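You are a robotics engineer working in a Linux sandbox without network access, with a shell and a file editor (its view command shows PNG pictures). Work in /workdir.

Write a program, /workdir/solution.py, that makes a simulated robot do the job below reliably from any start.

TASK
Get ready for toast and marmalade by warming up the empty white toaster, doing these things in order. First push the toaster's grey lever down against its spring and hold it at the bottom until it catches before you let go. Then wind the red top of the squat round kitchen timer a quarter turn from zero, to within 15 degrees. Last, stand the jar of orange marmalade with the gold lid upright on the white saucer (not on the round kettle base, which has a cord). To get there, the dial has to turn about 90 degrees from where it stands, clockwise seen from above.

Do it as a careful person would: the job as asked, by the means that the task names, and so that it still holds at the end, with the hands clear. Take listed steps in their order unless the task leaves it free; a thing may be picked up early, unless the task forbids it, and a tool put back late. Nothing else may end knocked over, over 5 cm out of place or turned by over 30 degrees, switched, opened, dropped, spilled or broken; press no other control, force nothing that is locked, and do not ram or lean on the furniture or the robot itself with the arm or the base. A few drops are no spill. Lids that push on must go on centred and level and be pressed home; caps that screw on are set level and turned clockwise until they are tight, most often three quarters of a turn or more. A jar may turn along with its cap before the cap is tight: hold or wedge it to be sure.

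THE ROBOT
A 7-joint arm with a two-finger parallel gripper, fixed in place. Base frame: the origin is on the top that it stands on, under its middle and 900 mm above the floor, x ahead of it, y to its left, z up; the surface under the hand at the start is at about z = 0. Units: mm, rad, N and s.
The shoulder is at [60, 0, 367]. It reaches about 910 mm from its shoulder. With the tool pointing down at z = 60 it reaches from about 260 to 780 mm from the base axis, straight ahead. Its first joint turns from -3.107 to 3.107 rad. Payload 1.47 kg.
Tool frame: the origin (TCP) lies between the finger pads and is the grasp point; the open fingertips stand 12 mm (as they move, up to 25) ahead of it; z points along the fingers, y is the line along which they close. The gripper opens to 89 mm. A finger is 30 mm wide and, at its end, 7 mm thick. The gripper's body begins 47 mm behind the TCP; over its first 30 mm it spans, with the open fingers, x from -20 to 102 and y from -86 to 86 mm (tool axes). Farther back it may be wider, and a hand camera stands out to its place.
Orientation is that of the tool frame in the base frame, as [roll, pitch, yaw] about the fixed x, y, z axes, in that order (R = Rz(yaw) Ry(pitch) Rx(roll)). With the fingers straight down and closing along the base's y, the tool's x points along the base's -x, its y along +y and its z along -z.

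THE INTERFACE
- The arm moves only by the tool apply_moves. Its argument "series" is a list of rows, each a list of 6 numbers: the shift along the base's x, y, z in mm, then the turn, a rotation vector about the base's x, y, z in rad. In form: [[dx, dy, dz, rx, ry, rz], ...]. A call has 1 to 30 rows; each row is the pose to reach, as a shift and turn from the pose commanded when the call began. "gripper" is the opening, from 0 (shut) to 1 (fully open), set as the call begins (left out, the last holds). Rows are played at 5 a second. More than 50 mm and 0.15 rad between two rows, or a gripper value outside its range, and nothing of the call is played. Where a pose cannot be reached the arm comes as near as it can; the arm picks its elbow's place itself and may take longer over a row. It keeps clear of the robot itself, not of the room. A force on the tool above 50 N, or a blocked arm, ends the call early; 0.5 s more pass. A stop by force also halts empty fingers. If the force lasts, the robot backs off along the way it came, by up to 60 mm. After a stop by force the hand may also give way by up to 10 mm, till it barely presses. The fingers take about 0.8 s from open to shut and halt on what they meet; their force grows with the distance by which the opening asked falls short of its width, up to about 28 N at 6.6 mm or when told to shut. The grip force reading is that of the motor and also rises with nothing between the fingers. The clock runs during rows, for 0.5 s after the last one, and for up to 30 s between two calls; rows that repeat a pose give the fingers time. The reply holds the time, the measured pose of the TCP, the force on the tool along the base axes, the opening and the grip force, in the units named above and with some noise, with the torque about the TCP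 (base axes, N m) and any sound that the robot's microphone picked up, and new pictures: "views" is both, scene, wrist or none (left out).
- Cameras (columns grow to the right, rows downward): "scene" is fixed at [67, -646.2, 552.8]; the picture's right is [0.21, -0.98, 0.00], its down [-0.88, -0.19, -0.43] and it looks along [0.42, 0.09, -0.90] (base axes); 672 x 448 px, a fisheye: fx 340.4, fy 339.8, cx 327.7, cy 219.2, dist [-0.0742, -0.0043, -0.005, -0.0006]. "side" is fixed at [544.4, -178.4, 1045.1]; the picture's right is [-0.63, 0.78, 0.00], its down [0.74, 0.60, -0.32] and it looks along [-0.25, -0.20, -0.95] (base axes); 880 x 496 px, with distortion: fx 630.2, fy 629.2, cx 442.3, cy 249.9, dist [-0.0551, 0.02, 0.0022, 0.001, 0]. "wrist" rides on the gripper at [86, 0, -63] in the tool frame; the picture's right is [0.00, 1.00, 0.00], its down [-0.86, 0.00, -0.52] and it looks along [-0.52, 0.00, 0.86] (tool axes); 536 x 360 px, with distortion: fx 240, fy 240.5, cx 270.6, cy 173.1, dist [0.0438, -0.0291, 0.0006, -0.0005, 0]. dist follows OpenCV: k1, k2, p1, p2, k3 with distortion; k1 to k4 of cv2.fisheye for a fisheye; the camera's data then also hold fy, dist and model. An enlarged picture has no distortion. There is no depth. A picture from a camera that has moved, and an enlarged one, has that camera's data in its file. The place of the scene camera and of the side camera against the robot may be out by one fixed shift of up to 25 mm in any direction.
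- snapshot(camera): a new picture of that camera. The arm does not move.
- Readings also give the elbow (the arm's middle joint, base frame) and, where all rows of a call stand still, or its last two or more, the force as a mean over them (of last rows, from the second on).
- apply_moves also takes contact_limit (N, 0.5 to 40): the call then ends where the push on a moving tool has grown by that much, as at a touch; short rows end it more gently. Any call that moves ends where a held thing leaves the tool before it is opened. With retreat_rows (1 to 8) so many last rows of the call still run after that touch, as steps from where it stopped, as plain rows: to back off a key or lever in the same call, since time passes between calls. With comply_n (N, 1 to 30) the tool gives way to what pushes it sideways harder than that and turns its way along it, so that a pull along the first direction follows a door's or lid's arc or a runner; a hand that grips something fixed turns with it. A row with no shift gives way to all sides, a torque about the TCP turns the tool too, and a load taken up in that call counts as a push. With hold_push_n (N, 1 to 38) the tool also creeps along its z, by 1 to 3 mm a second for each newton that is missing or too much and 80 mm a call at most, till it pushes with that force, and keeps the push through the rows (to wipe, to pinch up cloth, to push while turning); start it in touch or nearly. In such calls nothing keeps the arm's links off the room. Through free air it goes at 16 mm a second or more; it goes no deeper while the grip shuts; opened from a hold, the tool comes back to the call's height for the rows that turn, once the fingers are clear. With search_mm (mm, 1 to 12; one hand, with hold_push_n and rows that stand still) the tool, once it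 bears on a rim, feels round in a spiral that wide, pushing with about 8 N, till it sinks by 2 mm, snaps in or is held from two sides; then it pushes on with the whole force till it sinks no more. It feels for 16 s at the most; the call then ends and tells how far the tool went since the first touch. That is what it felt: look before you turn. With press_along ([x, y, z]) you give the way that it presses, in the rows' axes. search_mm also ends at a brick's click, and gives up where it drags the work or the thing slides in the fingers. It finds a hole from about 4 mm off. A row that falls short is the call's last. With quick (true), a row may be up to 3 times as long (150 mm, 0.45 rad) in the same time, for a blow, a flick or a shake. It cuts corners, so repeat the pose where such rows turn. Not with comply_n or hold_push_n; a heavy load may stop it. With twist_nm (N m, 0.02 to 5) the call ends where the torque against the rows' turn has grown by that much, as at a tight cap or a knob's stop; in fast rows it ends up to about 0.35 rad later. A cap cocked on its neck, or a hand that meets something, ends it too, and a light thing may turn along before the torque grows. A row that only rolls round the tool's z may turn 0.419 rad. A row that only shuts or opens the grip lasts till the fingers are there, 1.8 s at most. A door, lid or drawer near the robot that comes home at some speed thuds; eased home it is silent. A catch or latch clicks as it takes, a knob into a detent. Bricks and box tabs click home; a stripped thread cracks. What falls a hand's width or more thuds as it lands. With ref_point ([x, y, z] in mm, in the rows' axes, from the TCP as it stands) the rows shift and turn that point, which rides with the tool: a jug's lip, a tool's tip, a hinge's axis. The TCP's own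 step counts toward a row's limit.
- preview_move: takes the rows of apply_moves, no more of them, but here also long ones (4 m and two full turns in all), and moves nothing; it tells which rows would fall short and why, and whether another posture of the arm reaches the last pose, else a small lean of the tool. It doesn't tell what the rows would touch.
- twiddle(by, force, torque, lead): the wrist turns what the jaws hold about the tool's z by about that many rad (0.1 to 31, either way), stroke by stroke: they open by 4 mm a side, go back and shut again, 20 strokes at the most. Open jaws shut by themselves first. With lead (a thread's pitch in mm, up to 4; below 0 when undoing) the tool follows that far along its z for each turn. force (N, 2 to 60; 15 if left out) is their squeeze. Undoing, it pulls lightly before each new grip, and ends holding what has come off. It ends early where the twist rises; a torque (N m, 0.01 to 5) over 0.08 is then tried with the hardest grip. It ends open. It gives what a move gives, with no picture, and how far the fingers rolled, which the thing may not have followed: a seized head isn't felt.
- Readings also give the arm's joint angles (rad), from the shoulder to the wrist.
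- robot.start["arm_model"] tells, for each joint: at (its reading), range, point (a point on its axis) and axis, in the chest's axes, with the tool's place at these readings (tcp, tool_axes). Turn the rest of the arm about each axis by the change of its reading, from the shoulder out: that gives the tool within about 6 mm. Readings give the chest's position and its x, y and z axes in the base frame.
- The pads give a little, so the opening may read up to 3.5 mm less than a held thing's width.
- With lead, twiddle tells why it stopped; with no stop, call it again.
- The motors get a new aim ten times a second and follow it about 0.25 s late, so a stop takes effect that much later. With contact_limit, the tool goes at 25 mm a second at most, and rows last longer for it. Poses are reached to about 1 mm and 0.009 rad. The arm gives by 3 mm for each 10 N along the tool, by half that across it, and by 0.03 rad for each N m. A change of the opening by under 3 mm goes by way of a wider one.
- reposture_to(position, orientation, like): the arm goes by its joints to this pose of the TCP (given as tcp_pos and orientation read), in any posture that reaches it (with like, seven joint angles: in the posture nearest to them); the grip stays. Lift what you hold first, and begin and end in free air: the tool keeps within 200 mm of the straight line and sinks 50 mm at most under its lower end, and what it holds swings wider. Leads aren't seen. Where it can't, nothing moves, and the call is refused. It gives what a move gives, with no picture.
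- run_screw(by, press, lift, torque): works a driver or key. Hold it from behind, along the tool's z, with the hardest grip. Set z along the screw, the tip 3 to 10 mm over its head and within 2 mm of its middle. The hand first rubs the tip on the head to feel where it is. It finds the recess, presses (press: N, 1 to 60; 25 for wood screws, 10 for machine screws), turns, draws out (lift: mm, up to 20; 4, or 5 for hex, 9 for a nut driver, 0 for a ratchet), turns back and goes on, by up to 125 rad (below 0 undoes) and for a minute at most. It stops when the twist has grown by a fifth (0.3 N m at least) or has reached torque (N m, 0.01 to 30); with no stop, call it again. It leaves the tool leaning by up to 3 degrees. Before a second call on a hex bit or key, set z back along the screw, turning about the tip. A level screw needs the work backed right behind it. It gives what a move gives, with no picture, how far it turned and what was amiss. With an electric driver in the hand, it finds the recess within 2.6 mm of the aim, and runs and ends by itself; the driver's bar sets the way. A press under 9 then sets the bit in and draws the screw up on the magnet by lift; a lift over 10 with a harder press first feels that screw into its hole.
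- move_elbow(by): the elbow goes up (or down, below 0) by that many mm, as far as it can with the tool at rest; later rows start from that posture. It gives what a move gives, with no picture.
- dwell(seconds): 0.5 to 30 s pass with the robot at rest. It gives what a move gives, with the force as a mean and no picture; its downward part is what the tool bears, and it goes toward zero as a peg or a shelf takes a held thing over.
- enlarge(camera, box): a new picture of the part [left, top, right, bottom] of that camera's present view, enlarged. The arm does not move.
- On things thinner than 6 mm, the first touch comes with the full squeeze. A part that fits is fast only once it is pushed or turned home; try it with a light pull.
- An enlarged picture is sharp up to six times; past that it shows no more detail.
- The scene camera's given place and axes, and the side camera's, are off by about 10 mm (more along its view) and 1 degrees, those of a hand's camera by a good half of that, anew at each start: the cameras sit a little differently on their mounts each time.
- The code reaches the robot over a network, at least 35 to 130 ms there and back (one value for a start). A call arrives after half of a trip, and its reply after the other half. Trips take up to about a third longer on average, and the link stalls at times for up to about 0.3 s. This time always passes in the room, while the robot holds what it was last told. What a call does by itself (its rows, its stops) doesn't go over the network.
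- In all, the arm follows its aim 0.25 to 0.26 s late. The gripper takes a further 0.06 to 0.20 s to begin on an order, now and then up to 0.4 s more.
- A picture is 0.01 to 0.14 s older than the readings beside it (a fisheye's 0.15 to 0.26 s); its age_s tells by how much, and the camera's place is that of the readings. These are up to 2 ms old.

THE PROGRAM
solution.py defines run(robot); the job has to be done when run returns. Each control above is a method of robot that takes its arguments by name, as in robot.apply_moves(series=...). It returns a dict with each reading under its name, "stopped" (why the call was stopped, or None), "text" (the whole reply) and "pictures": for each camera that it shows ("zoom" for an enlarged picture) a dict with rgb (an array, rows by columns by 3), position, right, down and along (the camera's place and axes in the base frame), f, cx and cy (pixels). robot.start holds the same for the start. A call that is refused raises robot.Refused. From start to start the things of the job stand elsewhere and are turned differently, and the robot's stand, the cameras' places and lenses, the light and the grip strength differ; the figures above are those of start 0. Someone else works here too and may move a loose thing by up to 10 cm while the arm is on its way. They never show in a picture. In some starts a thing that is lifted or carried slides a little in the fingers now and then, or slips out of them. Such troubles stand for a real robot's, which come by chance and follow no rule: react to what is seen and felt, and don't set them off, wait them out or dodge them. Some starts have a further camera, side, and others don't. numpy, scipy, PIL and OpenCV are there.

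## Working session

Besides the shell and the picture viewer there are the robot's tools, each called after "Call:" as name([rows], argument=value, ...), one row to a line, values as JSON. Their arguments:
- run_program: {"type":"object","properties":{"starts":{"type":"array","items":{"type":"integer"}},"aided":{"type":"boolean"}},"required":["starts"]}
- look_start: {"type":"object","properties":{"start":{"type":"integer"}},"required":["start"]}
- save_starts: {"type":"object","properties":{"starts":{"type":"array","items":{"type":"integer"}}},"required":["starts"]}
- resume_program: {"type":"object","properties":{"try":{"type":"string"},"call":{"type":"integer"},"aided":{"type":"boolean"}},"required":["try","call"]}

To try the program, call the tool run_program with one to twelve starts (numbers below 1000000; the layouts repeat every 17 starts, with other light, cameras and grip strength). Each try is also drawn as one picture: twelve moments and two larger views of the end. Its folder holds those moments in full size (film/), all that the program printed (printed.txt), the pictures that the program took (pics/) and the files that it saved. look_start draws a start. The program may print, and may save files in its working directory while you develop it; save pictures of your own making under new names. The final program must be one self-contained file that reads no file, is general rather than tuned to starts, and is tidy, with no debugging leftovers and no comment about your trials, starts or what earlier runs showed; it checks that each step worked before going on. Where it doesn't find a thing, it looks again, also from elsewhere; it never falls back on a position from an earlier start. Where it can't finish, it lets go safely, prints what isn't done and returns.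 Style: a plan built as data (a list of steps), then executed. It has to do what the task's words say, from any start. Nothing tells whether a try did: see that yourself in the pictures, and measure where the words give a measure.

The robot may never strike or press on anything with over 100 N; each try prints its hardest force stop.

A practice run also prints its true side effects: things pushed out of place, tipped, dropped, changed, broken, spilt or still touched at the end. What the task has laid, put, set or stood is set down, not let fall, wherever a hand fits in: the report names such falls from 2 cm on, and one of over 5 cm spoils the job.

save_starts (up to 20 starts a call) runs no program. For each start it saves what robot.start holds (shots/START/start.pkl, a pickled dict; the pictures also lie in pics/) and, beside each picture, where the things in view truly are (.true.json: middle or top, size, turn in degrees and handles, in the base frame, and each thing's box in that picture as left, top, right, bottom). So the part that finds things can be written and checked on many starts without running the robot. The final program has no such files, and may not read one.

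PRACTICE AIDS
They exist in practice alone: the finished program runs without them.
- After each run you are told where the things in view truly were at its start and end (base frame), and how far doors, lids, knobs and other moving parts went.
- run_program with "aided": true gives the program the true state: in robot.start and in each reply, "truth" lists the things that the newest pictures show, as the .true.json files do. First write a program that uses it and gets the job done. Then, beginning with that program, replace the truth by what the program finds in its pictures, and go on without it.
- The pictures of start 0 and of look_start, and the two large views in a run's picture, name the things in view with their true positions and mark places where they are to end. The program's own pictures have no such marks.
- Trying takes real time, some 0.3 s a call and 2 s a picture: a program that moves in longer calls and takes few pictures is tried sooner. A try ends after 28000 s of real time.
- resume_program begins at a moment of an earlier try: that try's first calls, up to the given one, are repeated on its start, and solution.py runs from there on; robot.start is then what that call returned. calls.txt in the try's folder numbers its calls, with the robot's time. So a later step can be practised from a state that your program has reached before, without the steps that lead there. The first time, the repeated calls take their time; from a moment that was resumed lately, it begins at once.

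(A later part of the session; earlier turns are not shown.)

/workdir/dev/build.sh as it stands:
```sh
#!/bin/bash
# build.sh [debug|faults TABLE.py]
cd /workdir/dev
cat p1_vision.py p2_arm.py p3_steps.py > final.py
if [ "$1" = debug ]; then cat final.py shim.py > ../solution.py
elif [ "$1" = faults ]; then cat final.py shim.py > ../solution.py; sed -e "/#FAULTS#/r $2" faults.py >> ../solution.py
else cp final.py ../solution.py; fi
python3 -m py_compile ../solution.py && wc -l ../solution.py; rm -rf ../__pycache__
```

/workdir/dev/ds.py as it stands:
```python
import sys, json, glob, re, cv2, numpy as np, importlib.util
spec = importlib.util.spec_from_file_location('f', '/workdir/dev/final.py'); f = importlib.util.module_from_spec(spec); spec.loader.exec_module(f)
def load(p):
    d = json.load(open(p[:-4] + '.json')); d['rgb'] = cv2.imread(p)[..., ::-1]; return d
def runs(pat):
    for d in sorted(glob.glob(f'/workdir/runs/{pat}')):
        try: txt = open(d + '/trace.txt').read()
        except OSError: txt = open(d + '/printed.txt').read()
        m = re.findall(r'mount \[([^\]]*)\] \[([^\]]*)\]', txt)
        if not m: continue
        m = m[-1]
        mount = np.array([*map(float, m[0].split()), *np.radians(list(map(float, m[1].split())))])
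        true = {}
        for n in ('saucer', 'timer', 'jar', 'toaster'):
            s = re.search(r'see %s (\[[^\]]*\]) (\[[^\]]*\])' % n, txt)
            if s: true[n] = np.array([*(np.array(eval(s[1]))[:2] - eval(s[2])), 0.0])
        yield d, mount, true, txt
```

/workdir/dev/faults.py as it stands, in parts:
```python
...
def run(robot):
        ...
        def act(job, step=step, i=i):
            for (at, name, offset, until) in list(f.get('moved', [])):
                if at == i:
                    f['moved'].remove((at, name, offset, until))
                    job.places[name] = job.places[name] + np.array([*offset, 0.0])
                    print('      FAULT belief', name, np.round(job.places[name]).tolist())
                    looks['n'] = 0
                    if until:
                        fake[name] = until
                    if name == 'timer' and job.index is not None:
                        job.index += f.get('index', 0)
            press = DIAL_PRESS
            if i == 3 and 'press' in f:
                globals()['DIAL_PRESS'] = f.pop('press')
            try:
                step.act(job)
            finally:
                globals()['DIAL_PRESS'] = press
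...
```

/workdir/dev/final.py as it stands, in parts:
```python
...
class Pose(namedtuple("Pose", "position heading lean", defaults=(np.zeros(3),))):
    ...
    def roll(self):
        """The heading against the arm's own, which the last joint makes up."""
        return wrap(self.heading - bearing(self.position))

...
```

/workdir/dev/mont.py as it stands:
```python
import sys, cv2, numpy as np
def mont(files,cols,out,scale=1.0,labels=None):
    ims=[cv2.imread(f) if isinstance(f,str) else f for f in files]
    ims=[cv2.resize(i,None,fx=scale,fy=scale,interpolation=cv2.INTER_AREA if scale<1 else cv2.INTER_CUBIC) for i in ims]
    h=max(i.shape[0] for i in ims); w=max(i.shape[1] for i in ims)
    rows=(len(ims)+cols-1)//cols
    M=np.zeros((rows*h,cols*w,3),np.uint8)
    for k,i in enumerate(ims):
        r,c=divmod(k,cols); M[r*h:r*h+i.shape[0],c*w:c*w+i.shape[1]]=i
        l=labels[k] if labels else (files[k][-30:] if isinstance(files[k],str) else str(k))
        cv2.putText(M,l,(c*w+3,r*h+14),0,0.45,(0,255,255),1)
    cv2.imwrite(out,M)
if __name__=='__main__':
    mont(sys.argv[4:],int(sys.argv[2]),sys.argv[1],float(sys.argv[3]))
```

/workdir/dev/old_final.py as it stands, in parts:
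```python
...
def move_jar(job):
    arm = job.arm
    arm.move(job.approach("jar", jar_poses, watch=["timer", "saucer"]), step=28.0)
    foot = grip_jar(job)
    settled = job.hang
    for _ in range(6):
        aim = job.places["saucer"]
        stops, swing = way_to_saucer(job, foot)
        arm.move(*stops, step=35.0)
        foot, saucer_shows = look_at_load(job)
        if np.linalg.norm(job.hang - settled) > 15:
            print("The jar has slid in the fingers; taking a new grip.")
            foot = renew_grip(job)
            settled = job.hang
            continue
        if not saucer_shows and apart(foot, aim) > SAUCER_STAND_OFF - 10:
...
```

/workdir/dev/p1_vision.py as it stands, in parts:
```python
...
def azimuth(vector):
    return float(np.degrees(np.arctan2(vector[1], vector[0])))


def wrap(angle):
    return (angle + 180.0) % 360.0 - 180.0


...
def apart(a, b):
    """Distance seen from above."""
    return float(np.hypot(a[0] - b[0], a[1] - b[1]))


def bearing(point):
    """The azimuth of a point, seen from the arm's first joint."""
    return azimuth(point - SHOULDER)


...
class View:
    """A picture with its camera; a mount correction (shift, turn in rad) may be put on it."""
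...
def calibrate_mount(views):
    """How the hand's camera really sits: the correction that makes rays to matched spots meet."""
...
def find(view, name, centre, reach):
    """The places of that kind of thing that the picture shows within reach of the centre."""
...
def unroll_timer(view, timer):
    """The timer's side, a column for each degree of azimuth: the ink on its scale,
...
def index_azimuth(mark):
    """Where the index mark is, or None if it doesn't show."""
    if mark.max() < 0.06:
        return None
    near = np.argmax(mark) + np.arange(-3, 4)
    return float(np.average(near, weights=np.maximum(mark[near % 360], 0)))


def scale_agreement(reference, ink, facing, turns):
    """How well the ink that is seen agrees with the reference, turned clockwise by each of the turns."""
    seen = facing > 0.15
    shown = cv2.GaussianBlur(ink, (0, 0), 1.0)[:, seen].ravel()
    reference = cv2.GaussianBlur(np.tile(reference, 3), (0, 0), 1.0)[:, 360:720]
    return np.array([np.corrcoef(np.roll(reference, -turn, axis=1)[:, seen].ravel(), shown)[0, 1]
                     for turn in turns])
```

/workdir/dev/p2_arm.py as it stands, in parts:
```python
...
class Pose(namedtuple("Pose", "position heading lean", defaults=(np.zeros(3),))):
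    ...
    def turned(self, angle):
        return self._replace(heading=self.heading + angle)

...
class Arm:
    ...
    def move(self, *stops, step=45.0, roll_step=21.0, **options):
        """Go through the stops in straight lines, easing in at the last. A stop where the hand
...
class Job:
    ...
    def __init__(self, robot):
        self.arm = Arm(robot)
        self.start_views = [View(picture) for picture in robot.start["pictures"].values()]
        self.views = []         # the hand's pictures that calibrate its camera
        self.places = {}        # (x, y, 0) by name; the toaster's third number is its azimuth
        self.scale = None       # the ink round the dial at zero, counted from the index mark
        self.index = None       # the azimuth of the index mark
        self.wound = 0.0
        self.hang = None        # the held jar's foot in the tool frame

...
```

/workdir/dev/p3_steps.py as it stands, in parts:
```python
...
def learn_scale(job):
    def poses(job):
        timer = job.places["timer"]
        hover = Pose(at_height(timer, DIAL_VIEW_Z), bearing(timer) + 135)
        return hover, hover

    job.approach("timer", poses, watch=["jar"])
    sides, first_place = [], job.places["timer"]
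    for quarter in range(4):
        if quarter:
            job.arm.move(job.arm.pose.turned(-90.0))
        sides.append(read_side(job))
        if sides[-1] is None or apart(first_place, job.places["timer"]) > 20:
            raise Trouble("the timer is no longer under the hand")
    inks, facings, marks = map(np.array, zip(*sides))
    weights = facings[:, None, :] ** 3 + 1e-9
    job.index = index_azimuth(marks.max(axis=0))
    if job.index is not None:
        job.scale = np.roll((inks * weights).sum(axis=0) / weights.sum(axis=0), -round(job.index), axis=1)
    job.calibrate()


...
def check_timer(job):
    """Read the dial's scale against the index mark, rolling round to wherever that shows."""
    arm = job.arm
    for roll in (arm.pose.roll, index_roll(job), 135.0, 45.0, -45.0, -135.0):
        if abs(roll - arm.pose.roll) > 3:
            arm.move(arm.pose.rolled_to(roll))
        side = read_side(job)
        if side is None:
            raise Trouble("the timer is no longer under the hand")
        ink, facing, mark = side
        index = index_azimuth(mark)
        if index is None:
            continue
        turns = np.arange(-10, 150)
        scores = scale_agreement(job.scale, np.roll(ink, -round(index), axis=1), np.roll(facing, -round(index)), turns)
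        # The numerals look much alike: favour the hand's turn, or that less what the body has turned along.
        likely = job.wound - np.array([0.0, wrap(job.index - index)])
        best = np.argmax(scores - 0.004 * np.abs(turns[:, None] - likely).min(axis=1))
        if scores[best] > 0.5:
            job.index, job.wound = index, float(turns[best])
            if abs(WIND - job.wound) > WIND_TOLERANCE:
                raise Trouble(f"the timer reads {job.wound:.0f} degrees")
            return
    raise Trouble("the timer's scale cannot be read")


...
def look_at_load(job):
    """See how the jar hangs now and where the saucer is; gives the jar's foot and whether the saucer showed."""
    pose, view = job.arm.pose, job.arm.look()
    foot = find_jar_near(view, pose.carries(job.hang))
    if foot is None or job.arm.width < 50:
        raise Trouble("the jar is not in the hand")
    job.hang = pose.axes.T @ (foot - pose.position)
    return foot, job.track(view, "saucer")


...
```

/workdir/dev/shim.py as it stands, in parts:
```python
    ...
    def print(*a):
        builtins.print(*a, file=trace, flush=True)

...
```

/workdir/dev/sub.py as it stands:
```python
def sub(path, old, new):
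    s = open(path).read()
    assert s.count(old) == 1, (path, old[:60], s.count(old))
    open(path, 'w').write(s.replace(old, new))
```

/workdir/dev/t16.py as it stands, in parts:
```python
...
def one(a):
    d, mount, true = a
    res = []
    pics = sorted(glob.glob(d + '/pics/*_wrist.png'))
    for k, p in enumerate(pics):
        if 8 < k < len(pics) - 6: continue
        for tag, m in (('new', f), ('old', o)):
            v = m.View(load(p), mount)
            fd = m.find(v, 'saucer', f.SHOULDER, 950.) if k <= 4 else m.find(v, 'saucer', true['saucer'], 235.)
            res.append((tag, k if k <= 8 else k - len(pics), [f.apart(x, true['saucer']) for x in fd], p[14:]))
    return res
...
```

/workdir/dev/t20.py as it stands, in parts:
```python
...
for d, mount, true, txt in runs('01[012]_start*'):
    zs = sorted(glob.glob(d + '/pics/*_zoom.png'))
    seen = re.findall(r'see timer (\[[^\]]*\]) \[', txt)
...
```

Call:
run_program(starts=[700001,700002,700003,700004,700005,700006,700007,700008,700009,700010,700011,700012])

```text
start 700001: the program ran to its end; ended at 85 s after 64 calls; force stops 0; side effects: none; picture: runs/014_start700001/film.png
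truly, at the start (base frame, mm): toaster lever middle [701.0, -428.0, 120.0], slid to -0.0 (shut 0.0, open 58.0); dial middle [269.0, -333.0, 48.0], turned to 0.0 degrees (shut 0.0, open 355.0); orange marmalade jar middle [406.0, -574.0, 52.0], turned -21.0 degrees; saucer middle [537.0, -636.0, 10.0], turned -45.0 degrees; drink bottle cap middle [384.0, -62.0, 195.0], turned -93.0 degrees; thyme jar lid middle [542.0, -69.0, 130.0], turned -53.0 degrees; cloves jar lid middle [507.0, -23.0, 130.0], turned -53.0 degrees; drink bottle middle [384.0, -62.0, 102.0], turned -93.0 degrees; oregano jar lid middle [523.0, -84.0, 78.0], turned -53.0 degrees; chilli jar lid middle [472.0, 23.0, 130.0], turned -53.0 degrees; kettle plug middle [766.0, -164.0, 358.0], turned -45.0 degrees; cumin jar lid middle [488.0, -37.0, 78.0], turned -53.0 degrees; thyme jar middle [570.0, -48.0, 106.0], turned -53.0 degrees; paprika jar lid middle [453.0, 9.0, 78.0], turned -53.0 degrees; cloves jar middle [535.0, -2.0, 106.0], turned -53.0 degrees; toaster plug middle [809.0, -207.0, 358.0], turned -45.0 degrees
truly, at the end (base frame, mm): toaster lever middle [702.0, -428.0, 62.0], slid to 57.7 (shut 0.0, open 58.0); dial middle [270.0, -334.0, 48.0], turned to 89.2 degrees (shut 0.0, open 355.0); orange marmalade jar middle [538.0, -636.0, 57.0], turned -15.0 degrees; saucer middle [537.0, -636.0, 10.0], turned -45.0 degrees; lid middle [538.0, -636.0, 105.0], turned -15.0 degrees; toaster cancel button middle [626.0, -482.0, 52.0], slid to -0.0 (shut 0.0, open 4.0); browning dial middle [607.0, -422.0, 52.0], turned to 0.0 degrees (shut 0.0, open 270.0); kettle base middle [504.0, -394.0, 12.0], turned -83.0 degrees; toaster middle [742.0, -417.0, 89.0], turned -75.0 degrees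; kitchen timer middle [270.0, -334.0, 17.0], turned 80.0 degrees; toaster cord middle [850.0, -326.0, 161.0]
truly, parts that move: toaster lever slides from 0 (shut) to 58 (open) mm: -0 at the start, -0 to 57.9 on the way, 57.7 at the end; dial turns from 0 (shut) to 355 (open) degrees: 0 at the start, 0 to 91.6 on the way, 89.2 at the end; browning dial turns from 0 (shut) to 270 (open) degrees: 0 at the start, 0 to 0 on the way, 0 at the end; toaster cancel button slides from 0 (shut) to 4 (open) mm: -0 at the start, -0 to -0 on the way, -0 at the end
Done: find the toaster, the timer, the jar and the saucer.
Done: learn the timer's scale at zero.
Done: push the toaster's lever down until it catches.
Done: wind the timer a quarter turn.
Done: stand the jar on the saucer.

start 700002: the program ran to its end; ended at 83 s after 64 calls; force stops 0; side effects: none; picture: runs/014_start700002/film.png
truly, at the start (base frame, mm): toaster lever middle [702.0, -428.0, 120.0], slid to -0.0 (shut 0.0, open 58.0); dial middle [315.0, -514.0, 48.0], turned to 0.0 degrees (shut 0.0, open 355.0); orange marmalade jar middle [229.0, -380.0, 52.0], turned 176.0 degrees; saucer middle [538.0, -636.0, 10.0], turned -45.0 degrees; lid middle [229.0, -380.0, 100.0], turned 176.0 degrees; kitchen timer middle [314.0, -514.0, 18.0], turned -147.0 degrees
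truly, at the end (base frame, mm): toaster lever middle [702.0, -428.0, 62.0], slid to 57.7 (shut 0.0, open 58.0); dial middle [314.0, -516.0, 48.0], turned to 86.4 degrees (shut 0.0, open 355.0); orange marmalade jar middle [536.0, -636.0, 57.0], turned -147.0 degrees; saucer middle [538.0, -636.0, 10.0], turned -45.0 degrees; lid middle [536.0, -636.0, 105.0], turned -147.0 degrees; toaster cancel button middle [626.0, -481.0, 52.0], slid to -0.0 (shut 0.0, open 4.0); browning dial middle [607.0, -422.0, 52.0], turned to 0.0 degrees (shut 0.0, open 270.0); kitchen timer middle [314.0, -517.0, 18.0], turned -151.0 degrees; kettle base middle [504.0, -394.0, 12.0], turned -83.0 degrees; toaster middle [742.0, -417.0, 89.0], turned -75.0 degrees; kettle cord middle [688.0, -202.0, 96.0]
truly, parts that move: toaster lever slides from 0 (shut) to 58 (open) mm: -0 at the start, -0 to 58 on the way, 57.7 at the end; dial turns from 0 (shut) to 355 (open) degrees: 0 at the start, 0 to 88.6 on the way, 86.4 at the end; browning dial turns from 0 (shut) to 270 (open) degrees: 0 at the start, 0 to 0 on the way, 0 at the end; toaster cancel button slides from 0 (shut) to 4 (open) mm: -0 at the start, -0 to -0 on the way, -0 at the end
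Done: find the toaster, the timer, the jar and the saucer.
Done: learn the timer's scale at zero.
Done: push the toaster's lever down until it catches.
Done: wind the timer a quarter turn.
Done: stand the jar on the saucer.

start 700003: the program ran to its end; ended at 79 s after 64 calls; force stops 0; side effects: none; picture: runs/014_start700003/film.png
truly, at the start (base frame, mm): toaster lever middle [702.0, -428.0, 120.0], slid to -0.0 (shut 0.0, open 58.0); dial middle [214.0, -340.0, 48.0], turned to 0.0 degrees (shut 0.0, open 355.0); orange marmalade jar middle [348.0, -540.0, 52.0], turned 106.0 degrees; saucer middle [538.0, -636.0, 10.0], turned -45.0 degrees; kitchen timer middle [214.0, -340.0, 17.0], turned 76.0 degrees
truly, at the end (base frame, mm): toaster lever middle [702.0, -428.0, 62.0], slid to 57.7 (shut 0.0, open 58.0); dial middle [215.0, -341.0, 48.0], turned to 87.8 degrees (shut 0.0, open 355.0); orange marmalade jar middle [534.0, -637.0, 57.0], turned 114.0 degrees; saucer middle [538.0, -636.0, 10.0], turned -45.0 degrees; lid middle [534.0, -637.0, 105.0], turned 114.0 degrees; toaster cancel button middle [626.0, -481.0, 52.0], slid to -0.0 (shut 0.0, open 4.0); browning dial middle [607.0, -422.0, 52.0], turned to 0.0 degrees (shut 0.0, open 270.0); kettle base middle [504.0, -394.0, 12.0], turned -83.0 degrees; toaster middle [742.0, -417.0, 89.0], turned -75.0 degrees; kitchen timer middle [215.0, -341.0, 17.0], turned 73.0 degrees; toaster cord middle [851.0, -326.0, 161.0]
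truly, parts that move: toaster lever slides from 0 (shut) to 58 (open) mm: -0 at the start, -0 to 57.9 on the way, 57.7 at the end; dial turns from 0 (shut) to 355 (open) degrees: 0 at the start, 0 to 89.7 on the way, 87.8 at the end; browning dial turns from 0 (shut) to 270 (open) degrees: 0 at the start, 0 to 0 on the way, 0 at the end; toaster cancel button slides from 0 (shut) to 4 (open) mm: -0 at the start, -0 to -0 on the way, -0 at the end
Done: find the toaster, the timer, the jar and the saucer.
Done: learn the timer's scale at zero.
Done: push the toaster's lever down until it catches.
Done: wind the timer a quarter turn.
Done: stand the jar on the saucer.

start 700004: the program ran to its end; ended at 78 s after 64 calls; force stops 0; side effects: none; picture: runs/014_start700004/film.png
truly, at the start (base frame, mm): toaster lever middle [737.0, -463.0, 120.0], slid to -0.0 (shut 0.0, open 58.0); dial middle [274.0, -433.0, 48.0], turned to 0.0 degrees (shut 0.0, open 355.0); orange marmalade jar middle [388.0, -581.0, 52.0], turned 35.0 degrees; saucer middle [573.0, -672.0, 10.0], turned -45.0 degrees
truly, at the end (base frame, mm): toaster lever middle [737.0, -463.0, 62.0], slid to 57.7 (shut 0.0, open 58.0); dial middle [273.0, -434.0, 48.0], turned to 90.2 degrees (shut 0.0, open 355.0); orange marmalade jar middle [574.0, -672.0, 57.0], turned 43.0 degrees; saucer middle [573.0, -672.0, 10.0], turned -45.0 degrees; lid middle [574.0, -672.0, 105.0], turned 43.0 degrees; toaster cancel button middle [661.0, -517.0, 52.0], slid to -0.0 (shut 0.0, open 4.0); browning dial middle [642.0, -458.0, 52.0], turned to 0.0 degrees (shut 0.0, open 270.0); kettle base middle [540.0, -429.0, 12.0], turned -83.0 degrees; toaster middle [778.0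, -452.0, 89.0], turned -75.0 degrees; kitchen timer middle [273.0, -434.0, 17.0], turned -63.0 degrees; toaster cord middle [886.0, -362.0, 161.0]; kettle cord middle [723.0, -237.0, 96.0]
truly, parts that move: toaster lever slides from 0 (shut) to 58 (open) mm: -0 at the start, -0 to 57.8 on the way, 57.7 at the end; dial turns from 0 (shut) to 355 (open) degrees: 0 at the start, 0 to 92.7 on the way, 90.2 at the end; browning dial turns from 0 (shut) to 270 (open) degrees: 0 at the start, 0 to 0 on the way, 0 at the end; toaster cancel button slides from 0 (shut) to 4 (open) mm: -0 at the start, -0 to -0 on the way, -0 at the end
Done: find the toaster, the timer, the jar and the saucer.
Done: learn the timer's scale at zero.
Done: push the toaster's lever down until it catches.
Done: wind the timer a quarter turn.
Done: stand the jar on the saucer.

start 700005: the program ran to its end; ended at 82 s after 64 calls; force stops 0; side effects: none; picture: runs/014_start700005/film.png
truly, at the start (base frame, mm): toaster lever middle [701.0, -428.0, 120.0], slid to -0.0 (shut 0.0, open 58.0); dial middle [243.0, -390.0, 48.0], turned to 0.0 degrees (shut 0.0, open 355.0); orange marmalade jar middle [331.0, -505.0, 52.0], turned 68.0 degrees; saucer middle [537.0, -636.0, 10.0], turned -45.0 degrees; lid middle [331.0, -505.0, 100.0], turned 68.0 degrees; kitchen timer middle [243.0, -390.0, 17.0], turned -1.0 degrees; drink bottle cap middle [384.0, -62.0, 195.0], turned -93.0 degrees
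truly, at the end (base frame, mm): toaster lever middle [702.0, -428.0, 62.0], slid to 57.7 (shut 0.0, open 58.0); dial middle [244.0, -391.0, 48.0], turned to 89.4 degrees (shut 0.0, open 355.0); orange marmalade jar middle [535.0, -636.0, 57.0], turned 76.0 degrees; saucer middle [537.0, -636.0, 10.0], turned -45.0 degrees; lid middle [535.0, -636.0, 105.0], turned 76.0 degrees; browning dial middle [607.0, -422.0, 52.0], turned to 0.0 degrees (shut 0.0, open 270.0); kettle base middle [504.0, -394.0, 12.0], turned -83.0 degrees; toaster middle [742.0, -417.0, 89.0], turned -75.0 degrees; kitchen timer middle [244.0, -391.0, 17.0], turned -2.0 degrees; toaster cord middle [850.0, -326.0, 161.0]
truly, parts that move: toaster lever slides from 0 (shut) to 58 (open) mm: -0 at the start, -0 to 57.8 on the way, 57.7 at the end; dial turns from 0 (shut) to 355 (open) degrees: 0 at the start, 0 to 92 on the way, 89.4 at the end; browning dial turns from 0 (shut) to 270 (open) degrees: 0 at the start, 0 to 0 on the way, 0 at the end; toaster cancel button slides from 0 (shut) to 4 (open) mm: -0 at the start, -0 to -0 on the way, -0 at the end
Done: find the toaster, the timer, the jar and the saucer.
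Done: learn the timer's scale at zero.
Done: push the toaster's lever down until it catches.
Done: wind the timer a quarter turn.
Done: stand the jar on the saucer.

start 700006: the program ran to its end; ended at 86 s after 65 calls; force stops 0; side effects: none; picture: runs/014_start700006/film.png
truly, at the start (base frame, mm): toaster lever middle [702.0, -428.0, 120.0], slid to -0.0 (shut 0.0, open 58.0); dial middle [238.0, -378.0, 48.0], turned to 0.0 degrees (shut 0.0, open 355.0); orange marmalade jar middle [346.0, -526.0, 52.0], turned 54.0 degrees; saucer middle [538.0, -636.0, 10.0], turned -45.0 degrees; drink bottle cap middle [384.0, -61.0, 195.0], turned -93.0 degrees; mustard powder box middle [467.0, 153.0, 254.0], turned -73.0 degrees; chilli jar lid middle [472.0, 23.0, 130.0], turned -53.0 degrees; cloves jar lid middle [507.0, -23.0, 130.0], turned -53.0 degrees; pestle middle [418.0, 222.0, 271.0], turned -75.0 degrees; thyme jar lid middle [542.0, -69.0, 130.0], turned -53.0 degrees; garlic jar lid middle [353.0, 89.0, 114.0], turned -47.0 degrees; mortar middle [410.0, 252.0, 243.0], turned -45.0 degrees; drink bottle middle [384.0, -61.0, 102.0], turned -93.0 degrees; chilli jar middle [500.0, 44.0, 106.0], turned -53.0 degrees; cloves jar middle [535.0, -2.0, 106.0], turned -53.0 degrees; paprika jar lid middle [453.0, 9.0, 78.0], turned -53.0 degrees
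truly, at the end (base frame, mm): toaster lever middle [702.0, -428.0, 62.0], slid to 57.7 (shut 0.0, open 58.0); dial middle [242.0, -380.0, 48.0], turned to 87.8 degrees (shut 0.0, open 355.0); orange marmalade jar middle [538.0, -636.0, 57.0], turned 63.0 degrees; saucer middle [538.0, -636.0, 10.0], turned -45.0 degrees; lid middle [538.0, -636.0, 105.0], turned 63.0 degrees; toaster cancel button middle [626.0, -481.0, 52.0], slid to -0.0 (shut 0.0, open 4.0); browning dial middle [607.0, -422.0, 52.0], turned to 0.0 degrees (shut 0.0, open 270.0); kettle base middle [504.0, -394.0, 12.0], turned -83.0 degrees; toaster middle [742.0, -417.0, 89.0], turned -75.0 degrees; kitchen timer middle [242.0, -380.0, 17.0], turned 178.0 degrees; toaster cord middle [851.0, -326.0, 161.0]
truly, parts that move: toaster lever slides from 0 (shut) to 58 (open) mm: -0 at the start, -0 to 57.8 on the way, 57.7 at the end; dial turns from 0 (shut) to 355 (open) degrees: 0 at the start, 0 to 90.2 on the way, 87.8 at the end; browning dial turns from 0 (shut) to 270 (open) degrees: 0 at the start, 0 to 0 on the way, 0 at the end; toaster cancel button slides from 0 (shut) to 4 (open) mm: -0 at the start, -0 to -0 on the way, -0 at the end
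Done: find the toaster, the timer, the jar and the saucer.
Done: learn the timer's scale at zero.
Done: push the toaster's lever down until it catches.
Done: wind the timer a quarter turn.
Done: stand the jar on the saucer.

start 700007: the program ran to its end; ended at 82 s after 71 calls; force stops 0; side effects: none; picture: runs/014_start700007/film.png
truly, at the start (base frame, mm): toaster lever middle [702.0, -428.0, 120.0], slid to -0.0 (shut 0.0, open 58.0); dial middle [192.0, -327.0, 48.0], turned to 0.0 degrees (shut 0.0, open 355.0); orange marmalade jar middle [383.0, -563.0, 52.0], turned -129.0 degrees; saucer middle [538.0, -636.0, 10.0], turned -45.0 degrees; kitchen timer middle [192.0, -327.0, 17.0], turned -29.0 degrees
truly, at the end (base frame, mm): toaster lever middle [702.0, -428.0, 62.0], slid to 57.7 (shut 0.0, open 58.0); dial middle [193.0, -327.0, 48.0], turned to 91.1 degrees (shut 0.0, open 355.0); orange marmalade jar middle [538.0, -635.0, 57.0], turned -130.0 degrees; saucer middle [538.0, -636.0, 10.0], turned -45.0 degrees; lid middle [538.0, -635.0, 105.0], turned -130.0 degrees; toaster cancel button middle [626.0, -481.0, 52.0], slid to -0.0 (shut 0.0, open 4.0); browning dial middle [607.0, -422.0, 52.0], turned to 0.0 degrees (shut 0.0, open 270.0); kettle base middle [504.0, -394.0, 12.0], turned -83.0 degrees; toaster middle [742.0, -417.0, 89.0], turned -75.0 degrees; toaster cord middle [851.0, -326.0, 161.0]
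truly, parts that move: toaster lever slides from 0 (shut) to 58 (open) mm: -0 at the start, -0 to 57.8 on the way, 57.7 at the end; dial turns from 0 (shut) to 355 (open) degrees: 0 at the start, 0 to 93.6 on the way, 91.1 at the end; browning dial turns from 0 (shut) to 270 (open) degrees: 0 at the start, 0 to 0 on the way, 0 at the end; toaster cancel button slides from 0 (shut) to 4 (open) mm: -0 at the start, -0 to -0 on the way, -0 at the end
Done: find the toaster, the timer, the jar and the saucer.
Done: learn the timer's scale at zero.
Done: push the toaster's lever down until it catches.
Done: wind the timer a quarter turn.
The jar has slid in the fingers; taking a new grip.
Done: stand the jar on the saucer.

start 700008: the program ran to its end; ended at 98 s after 75 calls; force stops 0; side effects: none; picture: runs/014_start700008/film.png
truly, at the start (base frame, mm): toaster lever middle [737.0, -463.0, 120.0], slid to -0.0 (shut 0.0, open 58.0); dial middle [291.0, -361.0, 48.0], turned to 0.0 degrees (shut 0.0, open 355.0); orange marmalade jar middle [408.0, -591.0, 52.0], turned 124.0 degrees; saucer middle [573.0, -672.0, 10.0], turned -45.0 degrees; drink bottle cap middle [419.0, -97.0, 195.0], turned -93.0 degrees; kitchen timer middle [291.0, -361.0, 17.0], turned 56.0 degrees; drink bottle middle [419.0, -97.0, 102.0], turned -93.0 degrees; lid middle [408.0, -590.0, 100.0], turned 124.0 degrees; thyme jar lid middle [577.0, -104.0, 130.0], turned -53.0 degrees; cloves jar lid middle [542.0, -58.0, 130.0], turned -53.0 degrees; chilli jar lid middle [507.0, -12.0, 130.0], turned -53.0 degrees; oregano jar lid middle [558.0, -119.0, 78.0], turned -53.0 degrees; cumin jar lid middle [523.0, -73.0, 78.0], turned -53.0 degrees; garlic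 jar lid middle [389.0, 54.0, 114.0], turned -47.0 degrees; paprika jar lid middle [488.0, -26.0, 78.0], turned -53.0 degrees; kettle base middle [540.0, -429.0, 12.0], turned -83.0 degrees
truly, at the end (base frame, mm): toaster lever middle [737.0, -463.0, 62.0], slid to 57.7 (shut 0.0, open 58.0); dial middle [293.0, -362.0, 48.0], turned to 35.5 degrees (shut 0.0, open 355.0); orange marmalade jar middle [571.0, -672.0, 57.0], turned 131.0 degrees; saucer middle [573.0, -672.0, 10.0], turned -45.0 degrees; lid middle [571.0, -672.0, 105.0], turned 131.0 degrees; toaster cancel button middle [661.0, -517.0, 52.0], slid to -0.0 (shut 0.0, open 4.0); browning dial middle [643.0, -458.0, 52.0], turned to 0.0 degrees (shut 0.0, open 270.0); kettle base middle [540.0, -429.0, 12.0], turned -83.0 degrees; toaster middle [778.0, -452.0, 89.0], turned -75.0 degrees; kitchen timer middle [293.0, -362.0, 17.0], turned 53.0 degrees
truly, parts that move: toaster lever slides from 0 (shut) to 58 (open) mm: -0 at the start, -0 to 58 on the way, 57.7 at the end; dial turns from 0 (shut) to 355 (open) degrees: 0 at the start, 0 to 87.1 on the way, 35.5 at the end; browning dial turns from 0 (shut) to 270 (open) degrees: 0 at the start, 0 to 0 on the way, 0 at the end; toaster cancel button slides from 0 (shut) to 4 (open) mm: -0 at the start, -0 to -0 on the way, -0 at the end
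Done: find the toaster, the timer, the jar and the saucer.
Done: learn the timer's scale at zero.
Done: push the toaster's lever down until it catches.
Trying to wind the timer a quarter turn: the timer reads 146 degrees
Done: wind the timer a quarter turn.
Done: stand the jar on the saucer.

start 700009: the program ran to its end; ended at 87 s after 76 calls; force stops 0; side effects: none; picture: runs/014_start700009/film.png
truly, at the start (base frame, mm): toaster lever middle [666.0, -393.0, 120.0], slid to -0.0 (shut 0.0, open 58.0); dial middle [279.0, -235.0, 48.0], turned to 0.0 degrees (shut 0.0, open 355.0); orange marmalade jar middle [283.0, -456.0, 52.0], turned -156.0 degrees; saucer middle [562.0, -588.0, 10.0], turned 45.0 degrees; drink bottle cap middle [349.0, -26.0, 195.0], turned -93.0 degrees; lid middle [283.0, -455.0, 100.0], turned -156.0 degrees; kitchen timer middle [279.0, -235.0, 17.0], turned 43.0 degrees; drink bottle middle [349.0, -26.0, 102.0], turned -93.0 degrees; thyme jar lid middle [507.0, -34.0, 130.0], turned -53.0 degrees; kettle base middle [469.0, -358.0, 12.0], turned -83.0 degrees; cloves jar lid middle [472.0, 13.0, 130.0], turned -53.0 degrees; oregano jar lid middle [487.0, -48.0, 78.0], turned -53.0 degrees; browning dial middle [572.0, -387.0, 52.0], turned to 0.0 degrees (shut 0.0, open 270.0)
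truly, at the end (base frame, mm): toaster lever middle [666.0, -393.0, 62.0], slid to 57.7 (shut 0.0, open 58.0); dial middle [279.0, -235.0, 48.0], turned to 89.3 degrees (shut 0.0, open 355.0); orange marmalade jar middle [561.0, -590.0, 57.0], turned -106.0 degrees; saucer middle [562.0, -588.0, 10.0], turned 45.0 degrees; lid middle [561.0, -589.0, 105.0], turned -106.0 degrees; toaster cancel button middle [591.0, -446.0, 52.0], slid to -0.0 (shut 0.0, open 4.0); browning dial middle [572.0, -387.0, 52.0], turned to 0.0 degrees (shut 0.0, open 270.0); toaster middle [707.0, -382.0, 89.0], turned -75.0 degrees; kettle base middle [469.0, -358.0, 12.0], turned -83.0 degrees; toaster cord middle [815.0, -291.0, 161.0]; kettle cord middle [653.0, -166.0, 96.0]
truly, parts that move: toaster lever slides from 0 (shut) to 58 (open) mm: -0 at the start, -0 to 58 on the way, 57.7 at the end; dial turns from 0 (shut) to 355 (open) degrees: 0 at the start, 0 to 92.9 on the way, 89.3 at the end; browning dial turns from 0 (shut) to 270 (open) degrees: 0 at the start, 0 to 0 on the way, 0 at the end; toaster cancel button slides from 0 (shut) to 4 (open) mm: -0 at the start, -0 to -0 on the way, -0 at the end
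Done: find the toaster, the timer, the jar and the saucer.
Done: learn the timer's scale at zero.
Done: push the toaster's lever down until it catches.
Done: wind the timer a quarter turn.
Trying to stand the jar on the saucer: the jar is not in the hand
While letting go: the jar is not in the hand
Done: stand the jar on the saucer.

start 700010: the program ran to its end; ended at 92 s after 68 calls; force stops 0; side effects: none; picture: runs/014_start700010/film.png
truly, at the start (base frame, mm): toaster lever middle [737.0, -463.0, 120.0], slid to -0.0 (shut 0.0, open 58.0); dial middle [270.0, -317.0, 48.0], turned to 0.0 degrees (shut 0.0, open 355.0); orange marmalade jar middle [317.0, -500.0, 52.0], turned 52.0 degrees; saucer middle [573.0, -672.0, 10.0], turned -45.0 degrees; drink bottle cap middle [419.0, -97.0, 195.0], turned -93.0 degrees; mustard powder box middle [502.0, 118.0, 254.0], turned -73.0 degrees; garlic jar lid middle [389.0, 54.0, 114.0], turned -47.0 degrees; chilli jar lid middle [507.0, -12.0, 130.0], turned -53.0 degrees; pestle middle [453.0, 187.0, 271.0], turned -75.0 degrees; cloves jar lid middle [542.0, -58.0, 130.0], turned -53.0 degrees; drink bottle middle [419.0, -97.0, 102.0], turned -93.0 degrees; mortar middle [445.0, 217.0, 243.0], turned -45.0 degrees; parsley jar lid middle [397.0, 129.0, 114.0], turned -35.0 degrees; paprika jar lid middle [488.0, -26.0, 78.0], turned -53.0 degrees; thyme jar lid middle [577.0, -104.0, 130.0], turned -53.0 degrees; chilli jar middle [535.0, 9.0, 106.0], turned -53.0 degrees
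truly, at the end (base frame, mm): toaster lever middle [737.0, -463.0, 62.0], slid to 57.7 (shut 0.0, open 58.0); dial middle [270.0, -318.0, 48.0], turned to 89.9 degrees (shut 0.0, open 355.0); orange marmalade jar middle [572.0, -670.0, 57.0], turned 59.0 degrees; saucer middle [573.0, -672.0, 10.0], turned -45.0 degrees; lid middle [572.0, -670.0, 105.0], turned 59.0 degrees; toaster cancel button middle [661.0, -517.0, 52.0], slid to -0.0 (shut 0.0, open 4.0); browning dial middle [643.0, -458.0, 52.0], turned to 0.0 degrees (shut 0.0, open 270.0); kettle base middle [540.0, -429.0, 12.0], turned -83.0 degrees; toaster middle [778.0, -452.0, 89.0], turned -75.0 degrees; toaster cord middle [886.0, -361.0, 161.0]
truly, parts that move: toaster lever slides from 0 (shut) to 58 (open) mm: -0 at the start, -0 to 58 on the way, 57.7 at the end; dial turns from 0 (shut) to 355 (open) degrees: 0 at the start, 0 to 92 on the way, 89.9 at the end; browning dial turns from 0 (shut) to 270 (open) degrees: 0 at the start, 0 to 0 on the way, 0 at the end; toaster cancel button slides from 0 (shut) to 4 (open) mm: -0 at the start, -0 to -0 on the way, -0 at the end
Done: find the toaster, the timer, the jar and the saucer.
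Done: learn the timer's scale at zero.
Done: push the toaster's lever down until it catches.
Done: wind the timer a quarter turn.
Done: stand the jar on the saucer.

start 700011: the program ran to its end; ended at 77 s after 64 calls; force stops 0; side effects: none; picture: runs/014_start700011/film.png
truly, at the start (base frame, mm): toaster lever middle [701.0, -428.0, 120.0], slid to -0.0 (shut 0.0, open 58.0); dial middle [288.0, -287.0, 48.0], turned to 0.0 degrees (shut 0.0, open 355.0); orange marmalade jar middle [396.0, -600.0, 52.0], turned 132.0 degrees; saucer middle [537.0, -636.0, 10.0], turned -45.0 degrees; drink bottle cap middle [384.0, -62.0, 195.0], turned -93.0 degrees; kitchen timer middle [288.0, -287.0, 17.0], turned -79.0 degrees; drink bottle middle [384.0, -62.0, 102.0], turned -93.0 degrees; thyme jar lid middle [542.0, -69.0, 130.0], turned -53.0 degrees; cloves jar lid middle [507.0, -23.0, 130.0], turned -53.0 degrees; oregano jar lid middle [523.0, -84.0, 78.0], turned -53.0 degrees; chilli jar lid middle [472.0, 23.0, 130.0], turned -53.0 degrees; cumin jar lid middle [488.0, -37.0, 78.0], turned -53.0 degrees; lid middle [396.0, -599.0, 100.0], turned 132.0 degrees; paprika jar lid middle [453.0, 9.0, 78.0], turned -53.0 degrees; kettle base middle [504.0, -394.0, 12.0], turned -83.0 degrees; garlic jar lid middle [353.0, 89.0, 114.0], turned -47.0 degrees
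truly, at the end (base frame, mm): toaster lever middle [702.0, -428.0, 62.0], slid to 57.7 (shut 0.0, open 58.0); dial middle [292.0, -287.0, 48.0], turned to 89.2 degrees (shut 0.0, open 355.0); orange marmalade jar middle [536.0, -636.0, 57.0], turned 140.0 degrees; saucer middle [537.0, -636.0, 10.0], turned -45.0 degrees; lid middle [536.0, -636.0, 105.0], turned 140.0 degrees; toaster cancel button middle [626.0, -482.0, 52.0], slid to -0.0 (shut 0.0, open 4.0); browning dial middle [607.0, -422.0, 52.0], turned to 0.0 degrees (shut 0.0, open 270.0); kettle base middle [504.0, -394.0, 12.0], turned -83.0 degrees; toaster middle [742.0, -417.0, 89.0], turned -75.0 degrees; kitchen timer middle [292.0, -287.0, 17.0], turned -80.0 degrees; toaster cord middle [850.0, -326.0, 161.0]
truly, parts that move: toaster lever slides from 0 (shut) to 58 (open) mm: -0 at the start, -0 to 58 on the way, 57.7 at the end; dial turns from 0 (shut) to 355 (open) degrees: 0 at the start, 0 to 91.4 on the way, 89.2 at the end; browning dial turns from 0 (shut) to 270 (open) degrees: 0 at the start, 0 to 0 on the way, 0 at the end; toaster cancel button slides from 0 (shut) to 4 (open) mm: -0 at the start, -0 to -0 on the way, -0 at the end
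Done: find the toaster, the timer, the jar and the saucer.
Done: learn the timer's scale at zero.
Done: push the toaster's lever down until it catches.
Done: wind the timer a quarter turn.
Done: stand the jar on the saucer.

start 700012: the program ran to its end; ended at 83 s after 65 calls; force stops 0; side effects: none; picture: runs/014_start700012/film.png
truly, at the start (base frame, mm): toaster lever middle [702.0, -428.0, 120.0], slid to -0.0 (shut 0.0, open 58.0); dial middle [130.0, -318.0, 48.0], turned to 0.0 degrees (shut 0.0, open 355.0); orange marmalade jar middle [376.0, -536.0, 52.0], turned -133.0 degrees; saucer middle [538.0, -636.0, 10.0], turned -45.0 degrees; kitchen timer middle [130.0, -319.0, 18.0], turned 94.0 degrees
truly, at the end (base frame, mm): toaster lever middle [702.0, -428.0, 62.0], slid to 57.7 (shut 0.0, open 58.0); dial middle [131.0, -318.0, 48.0], turned to 90.2 degrees (shut 0.0, open 355.0); orange marmalade jar middle [538.0, -636.0, 57.0], turned -126.0 degrees; saucer middle [538.0, -636.0, 10.0], turned -45.0 degrees; lid middle [538.0, -636.0, 105.0], turned -126.0 degrees; toaster cancel button middle [626.0, -481.0, 52.0], slid to -0.0 (shut 0.0, open 4.0); browning dial middle [607.0, -422.0, 52.0], turned to 0.0 degrees (shut 0.0, open 270.0); kettle base middle [504.0, -394.0, 12.0], turned -83.0 degrees; toaster middle [742.0, -417.0, 89.0], turned -75.0 degrees; toaster cord middle [851.0, -326.0, 161.0]
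truly, parts that move: toaster lever slides from 0 (shut) to 58 (open) mm: -0 at the start, -0 to 57.9 on the way, 57.7 at the end; dial turns from 0 (shut) to 355 (open) degrees: 0 at the start, 0 to 92.5 on the way, 90.2 at the end; browning dial turns from 0 (shut) to 270 (open) degrees: 0 at the start, 0 to 0 on the way, 0 at the end; toaster cancel button slides from 0 (shut) to 4 (open) mm: -0 at the start, -0 to -0 on the way, -0 at the end
Done: find the toaster, the timer, the jar and the saucer.
Done: learn the timer's scale at zero.
Done: push the toaster's lever down until it catches.
Done: wind the timer a quarter turn.
Done: stand the jar on the saucer.
```

```bash
cd /workdir/dev; python3 mont.py m2.png 3 0.75 ../runs/014_start700008/pics/*_zoom.png; cat > t23.py <<'E'
from ds import *
from scipy.signal import find_peaks
d=sys.argv[1]; t0=np.array([*map(float,sys.argv[2:4]),0])
ws=sorted(glob.glob(d+'/pics/*_wrist.png')); zs=sorted(glob.glob(d+'/pics/*_zoom.png'))
mount=f.calibrate_mount([f.View(load(p)) for p in ws[1:] if p<zs[3]]); print(mount)
sides=[]
for z in zs:
    v=f.View(load(z),mount); c=f.find(v,'timer',t0,30); sides.append(f.unroll_timer(v,c[0])); print(z[-12:],c, f.azimuth(v.origin-c[0])%360, f.index_azimuth(sides[-1][2]), sides[-1][2].max())
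inks,facings,marks=map(np.array,zip(*sides[:4]))
w=facings[:,None,:]**3+1e-9
idx=f.index_azimuth(marks.max(axis=0))
scale=np.roll((inks*w).sum(0)/w.sum(0),-round(idx),axis=1)
ims=[np.roll(scale,180,axis=1)[::-1],np.ones((1,360))]
for ink,facing,mark in sides[4:]:
    i=f.index_azimuth(mark)
    if i is None: continue
    turns=np.arange(-10,150)
    ink=np.roll(ink,-round(i),axis=1); facing=np.roll(facing,-round(i))
    s=f.scale_agreement(scale,ink,facing,turns)
    p=find_peaks(s)[0]; p=p[np.argsort(-s[p])][:6]
    print(idx,i,[(int(turns[j]),round(float(s[j]),2)) for j in p])
    ims+=[np.roll(ink*(facing>0.15),180,axis=1)[::-1], np.ones((1,360))]
cv2.imwrite('m1.png',cv2.resize(np.clip(255-300*np.vstack(ims),0,255).astype(np.uint8),None,fx=3.5,fy=3.5))
E
python3 t23.py ../runs/014_start700008 291 -361
```

```text
[ 2.04358282e+00 -2.61151909e+00  3.95863541e-01  4.06060608e-06
 -1.71239210e-03 -4.50409079e-03]
027_zoom.png [array([ 291.13670576, -362.03300176,    0.        ])] 75.09049920698997 None 0.0040621264
030_zoom.png [array([ 290.38238545, -360.22569405,    0.        ])] 345.22160318682876 325.18119968660363 0.29661378
034_zoom.png [array([ 292.22338195, -359.29184716,    0.        ])] 256.47733993165275 None 0.0039140917
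037_zoom.png [array([ 293.37583189, -361.34971565,    0.        ])] 166.5320232721013 None 0.0025740294
060_zoom.png [array([ 291.28584637, -358.78722663,    0.        ])] 295.6638894510478 319.38639776917563 0.2884927
070_zoom.png [array([ 293.24919234, -361.40654345,    0.        ])] 347.1041413578921 322.9579706530546 0.26076648
325.18119968660363 319.38639776917563 [(147, 0.82), (27, 0.74), (87, 0.65), (21, 0.53), (141, 0.46), (32, 0.45)]
325.18119968660363 322.9579706530546 [(97, 0.86), (38, 0.63), (92, 0.52), (33, 0.46), (102, 0.43), (86, 0.2)]
```

View /workdir/dev/m2.png

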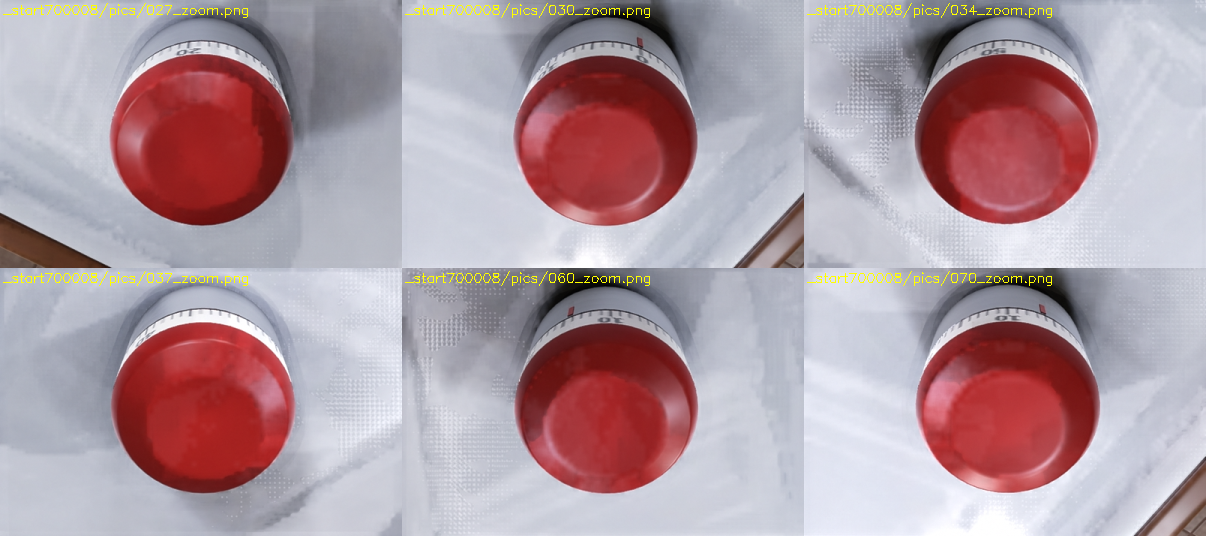

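View /workdir/dev/m1.png

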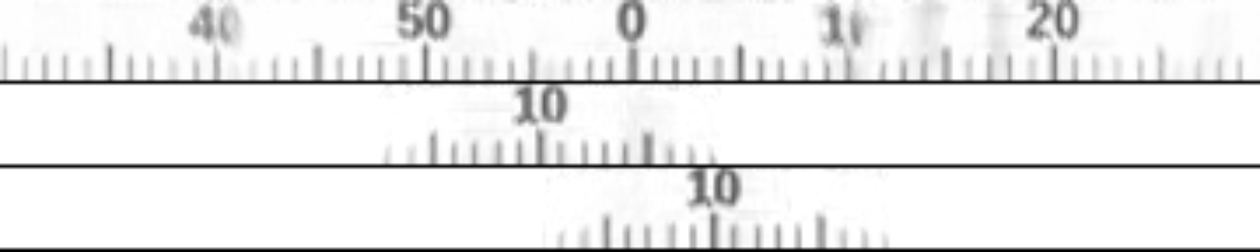

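```bash
cd /workdir/dev; tail -32 ../runs/014_start700009/calls.txt | tr '\n' ';'; python3 mont.py m2.png 4 0.6 $(ls ../runs/014_start700009/pics/*_wrist.png | tail -12)
```

```text
45 63.3 s apply_moves;46 63.4 s snapshot;47 63.4 s enlarge;48 65.8 s reposture_to;49 65.8 s snapshot;50 66.8 s apply_moves;51 66.9 s snapshot;52 68.3 s apply_moves;53 70.0 s apply_moves;54 70.0 s snapshot;55 72.3 s apply_moves;56 72.3 s snapshot;57 73.4 s apply_moves;58 73.4 s snapshot;59 75.2 s apply_moves;60 75.2 s snapshot;61 75.4 s snapshot;62 76.3 s apply_moves;63 76.4 s snapshot;64 77.8 s apply_moves;65 79.5 s apply_moves;66 79.5 s snapshot;67 80.6 s apply_moves;68 80.6 s snapshot;69 82.0 s apply_moves;70 82.1 s snapshot;71 83.1 s apply_moves;72 83.2 s snapshot;73 85.3 s apply_moves;74 85.4 s snapshot;75 87.3 s apply_moves;76 87.4 s snapshot;
```

View /workdir/dev/m2.png

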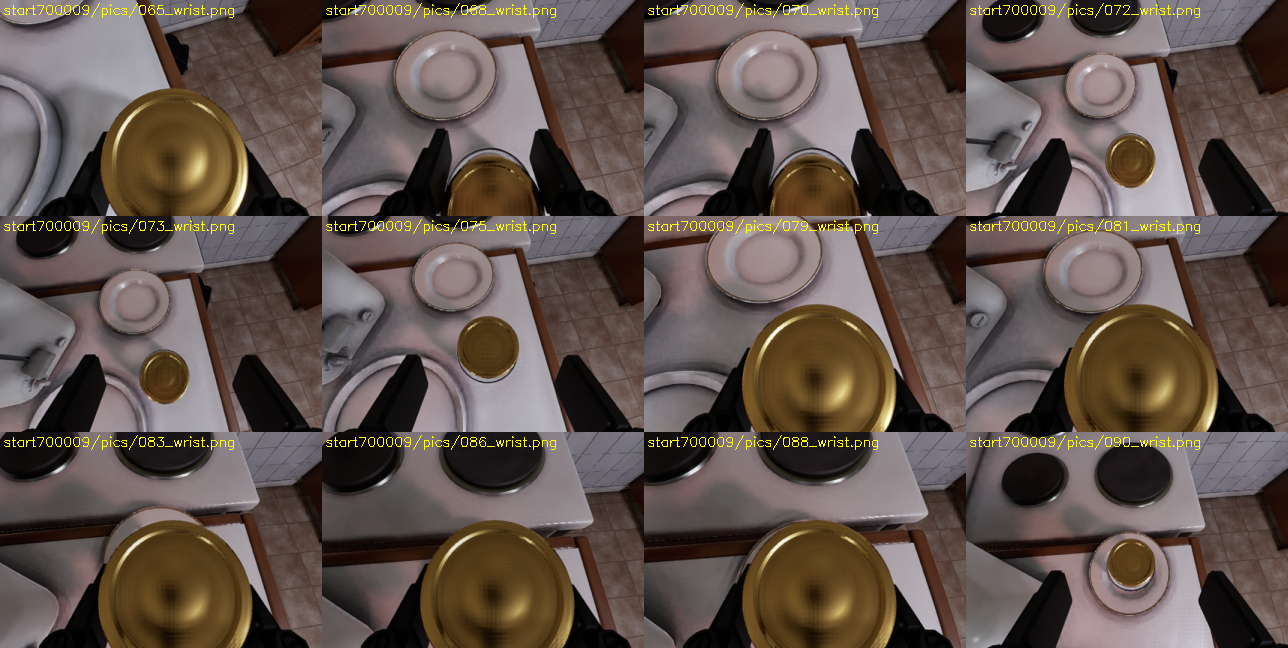

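```bash
cd /workdir/dev; python3 - <<'E'
from sub import sub
sub('p3_steps.py','bearing(timer) + 135)','bearing(timer) + 150)')
sub('p3_steps.py','''    for quarter in range(4):
        if quarter:
            job.arm.move(job.arm.pose.turned(-90.0))''','''    for _ in range(6):
        if sides:
            job.arm.move(job.arm.pose.turned(-60.0))''')
sub('p3_steps.py','''facings[:, None, :] ** 3 + 1e-9
    job.index = index_azimuth(marks.max(axis=0))''','''facings[:, None, :] ** 6 + 1e-9
    job.index, job.index_seen_at = index_azimuth(marks.max(axis=0)), job.places["timer"]''')
sub('p3_steps.py','''        turns = np.arange(-10, 150)
''','''        # The numerals look much alike, so the reading is sought near the hand's turn, less what
        # the timer's body has turned along; the mark tells that unless the timer has been moved.
        timer = job.places["timer"]
        along = wrap(job.index - index) if apart(timer, job.index_seen_at) < 15 else 0.0
        turns = round(job.wound - along) + np.arange(-25, 26)
''')
sub('p3_steps.py','''        # The numerals look much alike: favour the hand's turn, or that less what the body has turned along.
        likely = job.wound - np.array([0.0, wrap(job.index - index)])
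        best = np.argmax(scores - 0.004 * np.abs(turns[:, None] - likely).min(axis=1))
        if scores[best] > 0.5:
            job.index, job.wound = index, float(turns[best])''','''        if scores.max() > 0.5:
            job.index, job.index_seen_at, job.wound = index, timer, float(turns[np.argmax(scores)])''')
sub('p2_arm.py','''        self.index = None       # the azimuth of the index mark
        self.wound = 0.0
''','''        self.index = None       # the azimuth of the index mark, and where the timer stood then
        self.index_seen_at = None
        self.wound = 0.0
''')
sub('p3_steps.py','"the jar is not in the hand"','"the jar does not hang in the fingers as it should"')
sub('faults.py','''                    if name == 'timer' and job.index is not None:
''','''                    if name == 'timer' and job.index is not None:
                        job.index_seen_at = job.places[name]
''')
E
cat > table3.py <<'E'
FAULTS = {
    2: dict(moved=[(3, 'timer', (-60, -70), 0)], index=55),
    8: dict(moved=[(3, 'timer', (-25, 10), 1)], index=-170),
    14: dict(press=-1.0),
    3: dict(press=0.0, slip=[37]),
    12: dict(slip=[37]),
    1: dict(slip=[37]),
}
E
./build.sh faults table3.py
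```

```text
1264 ../solution.py
```

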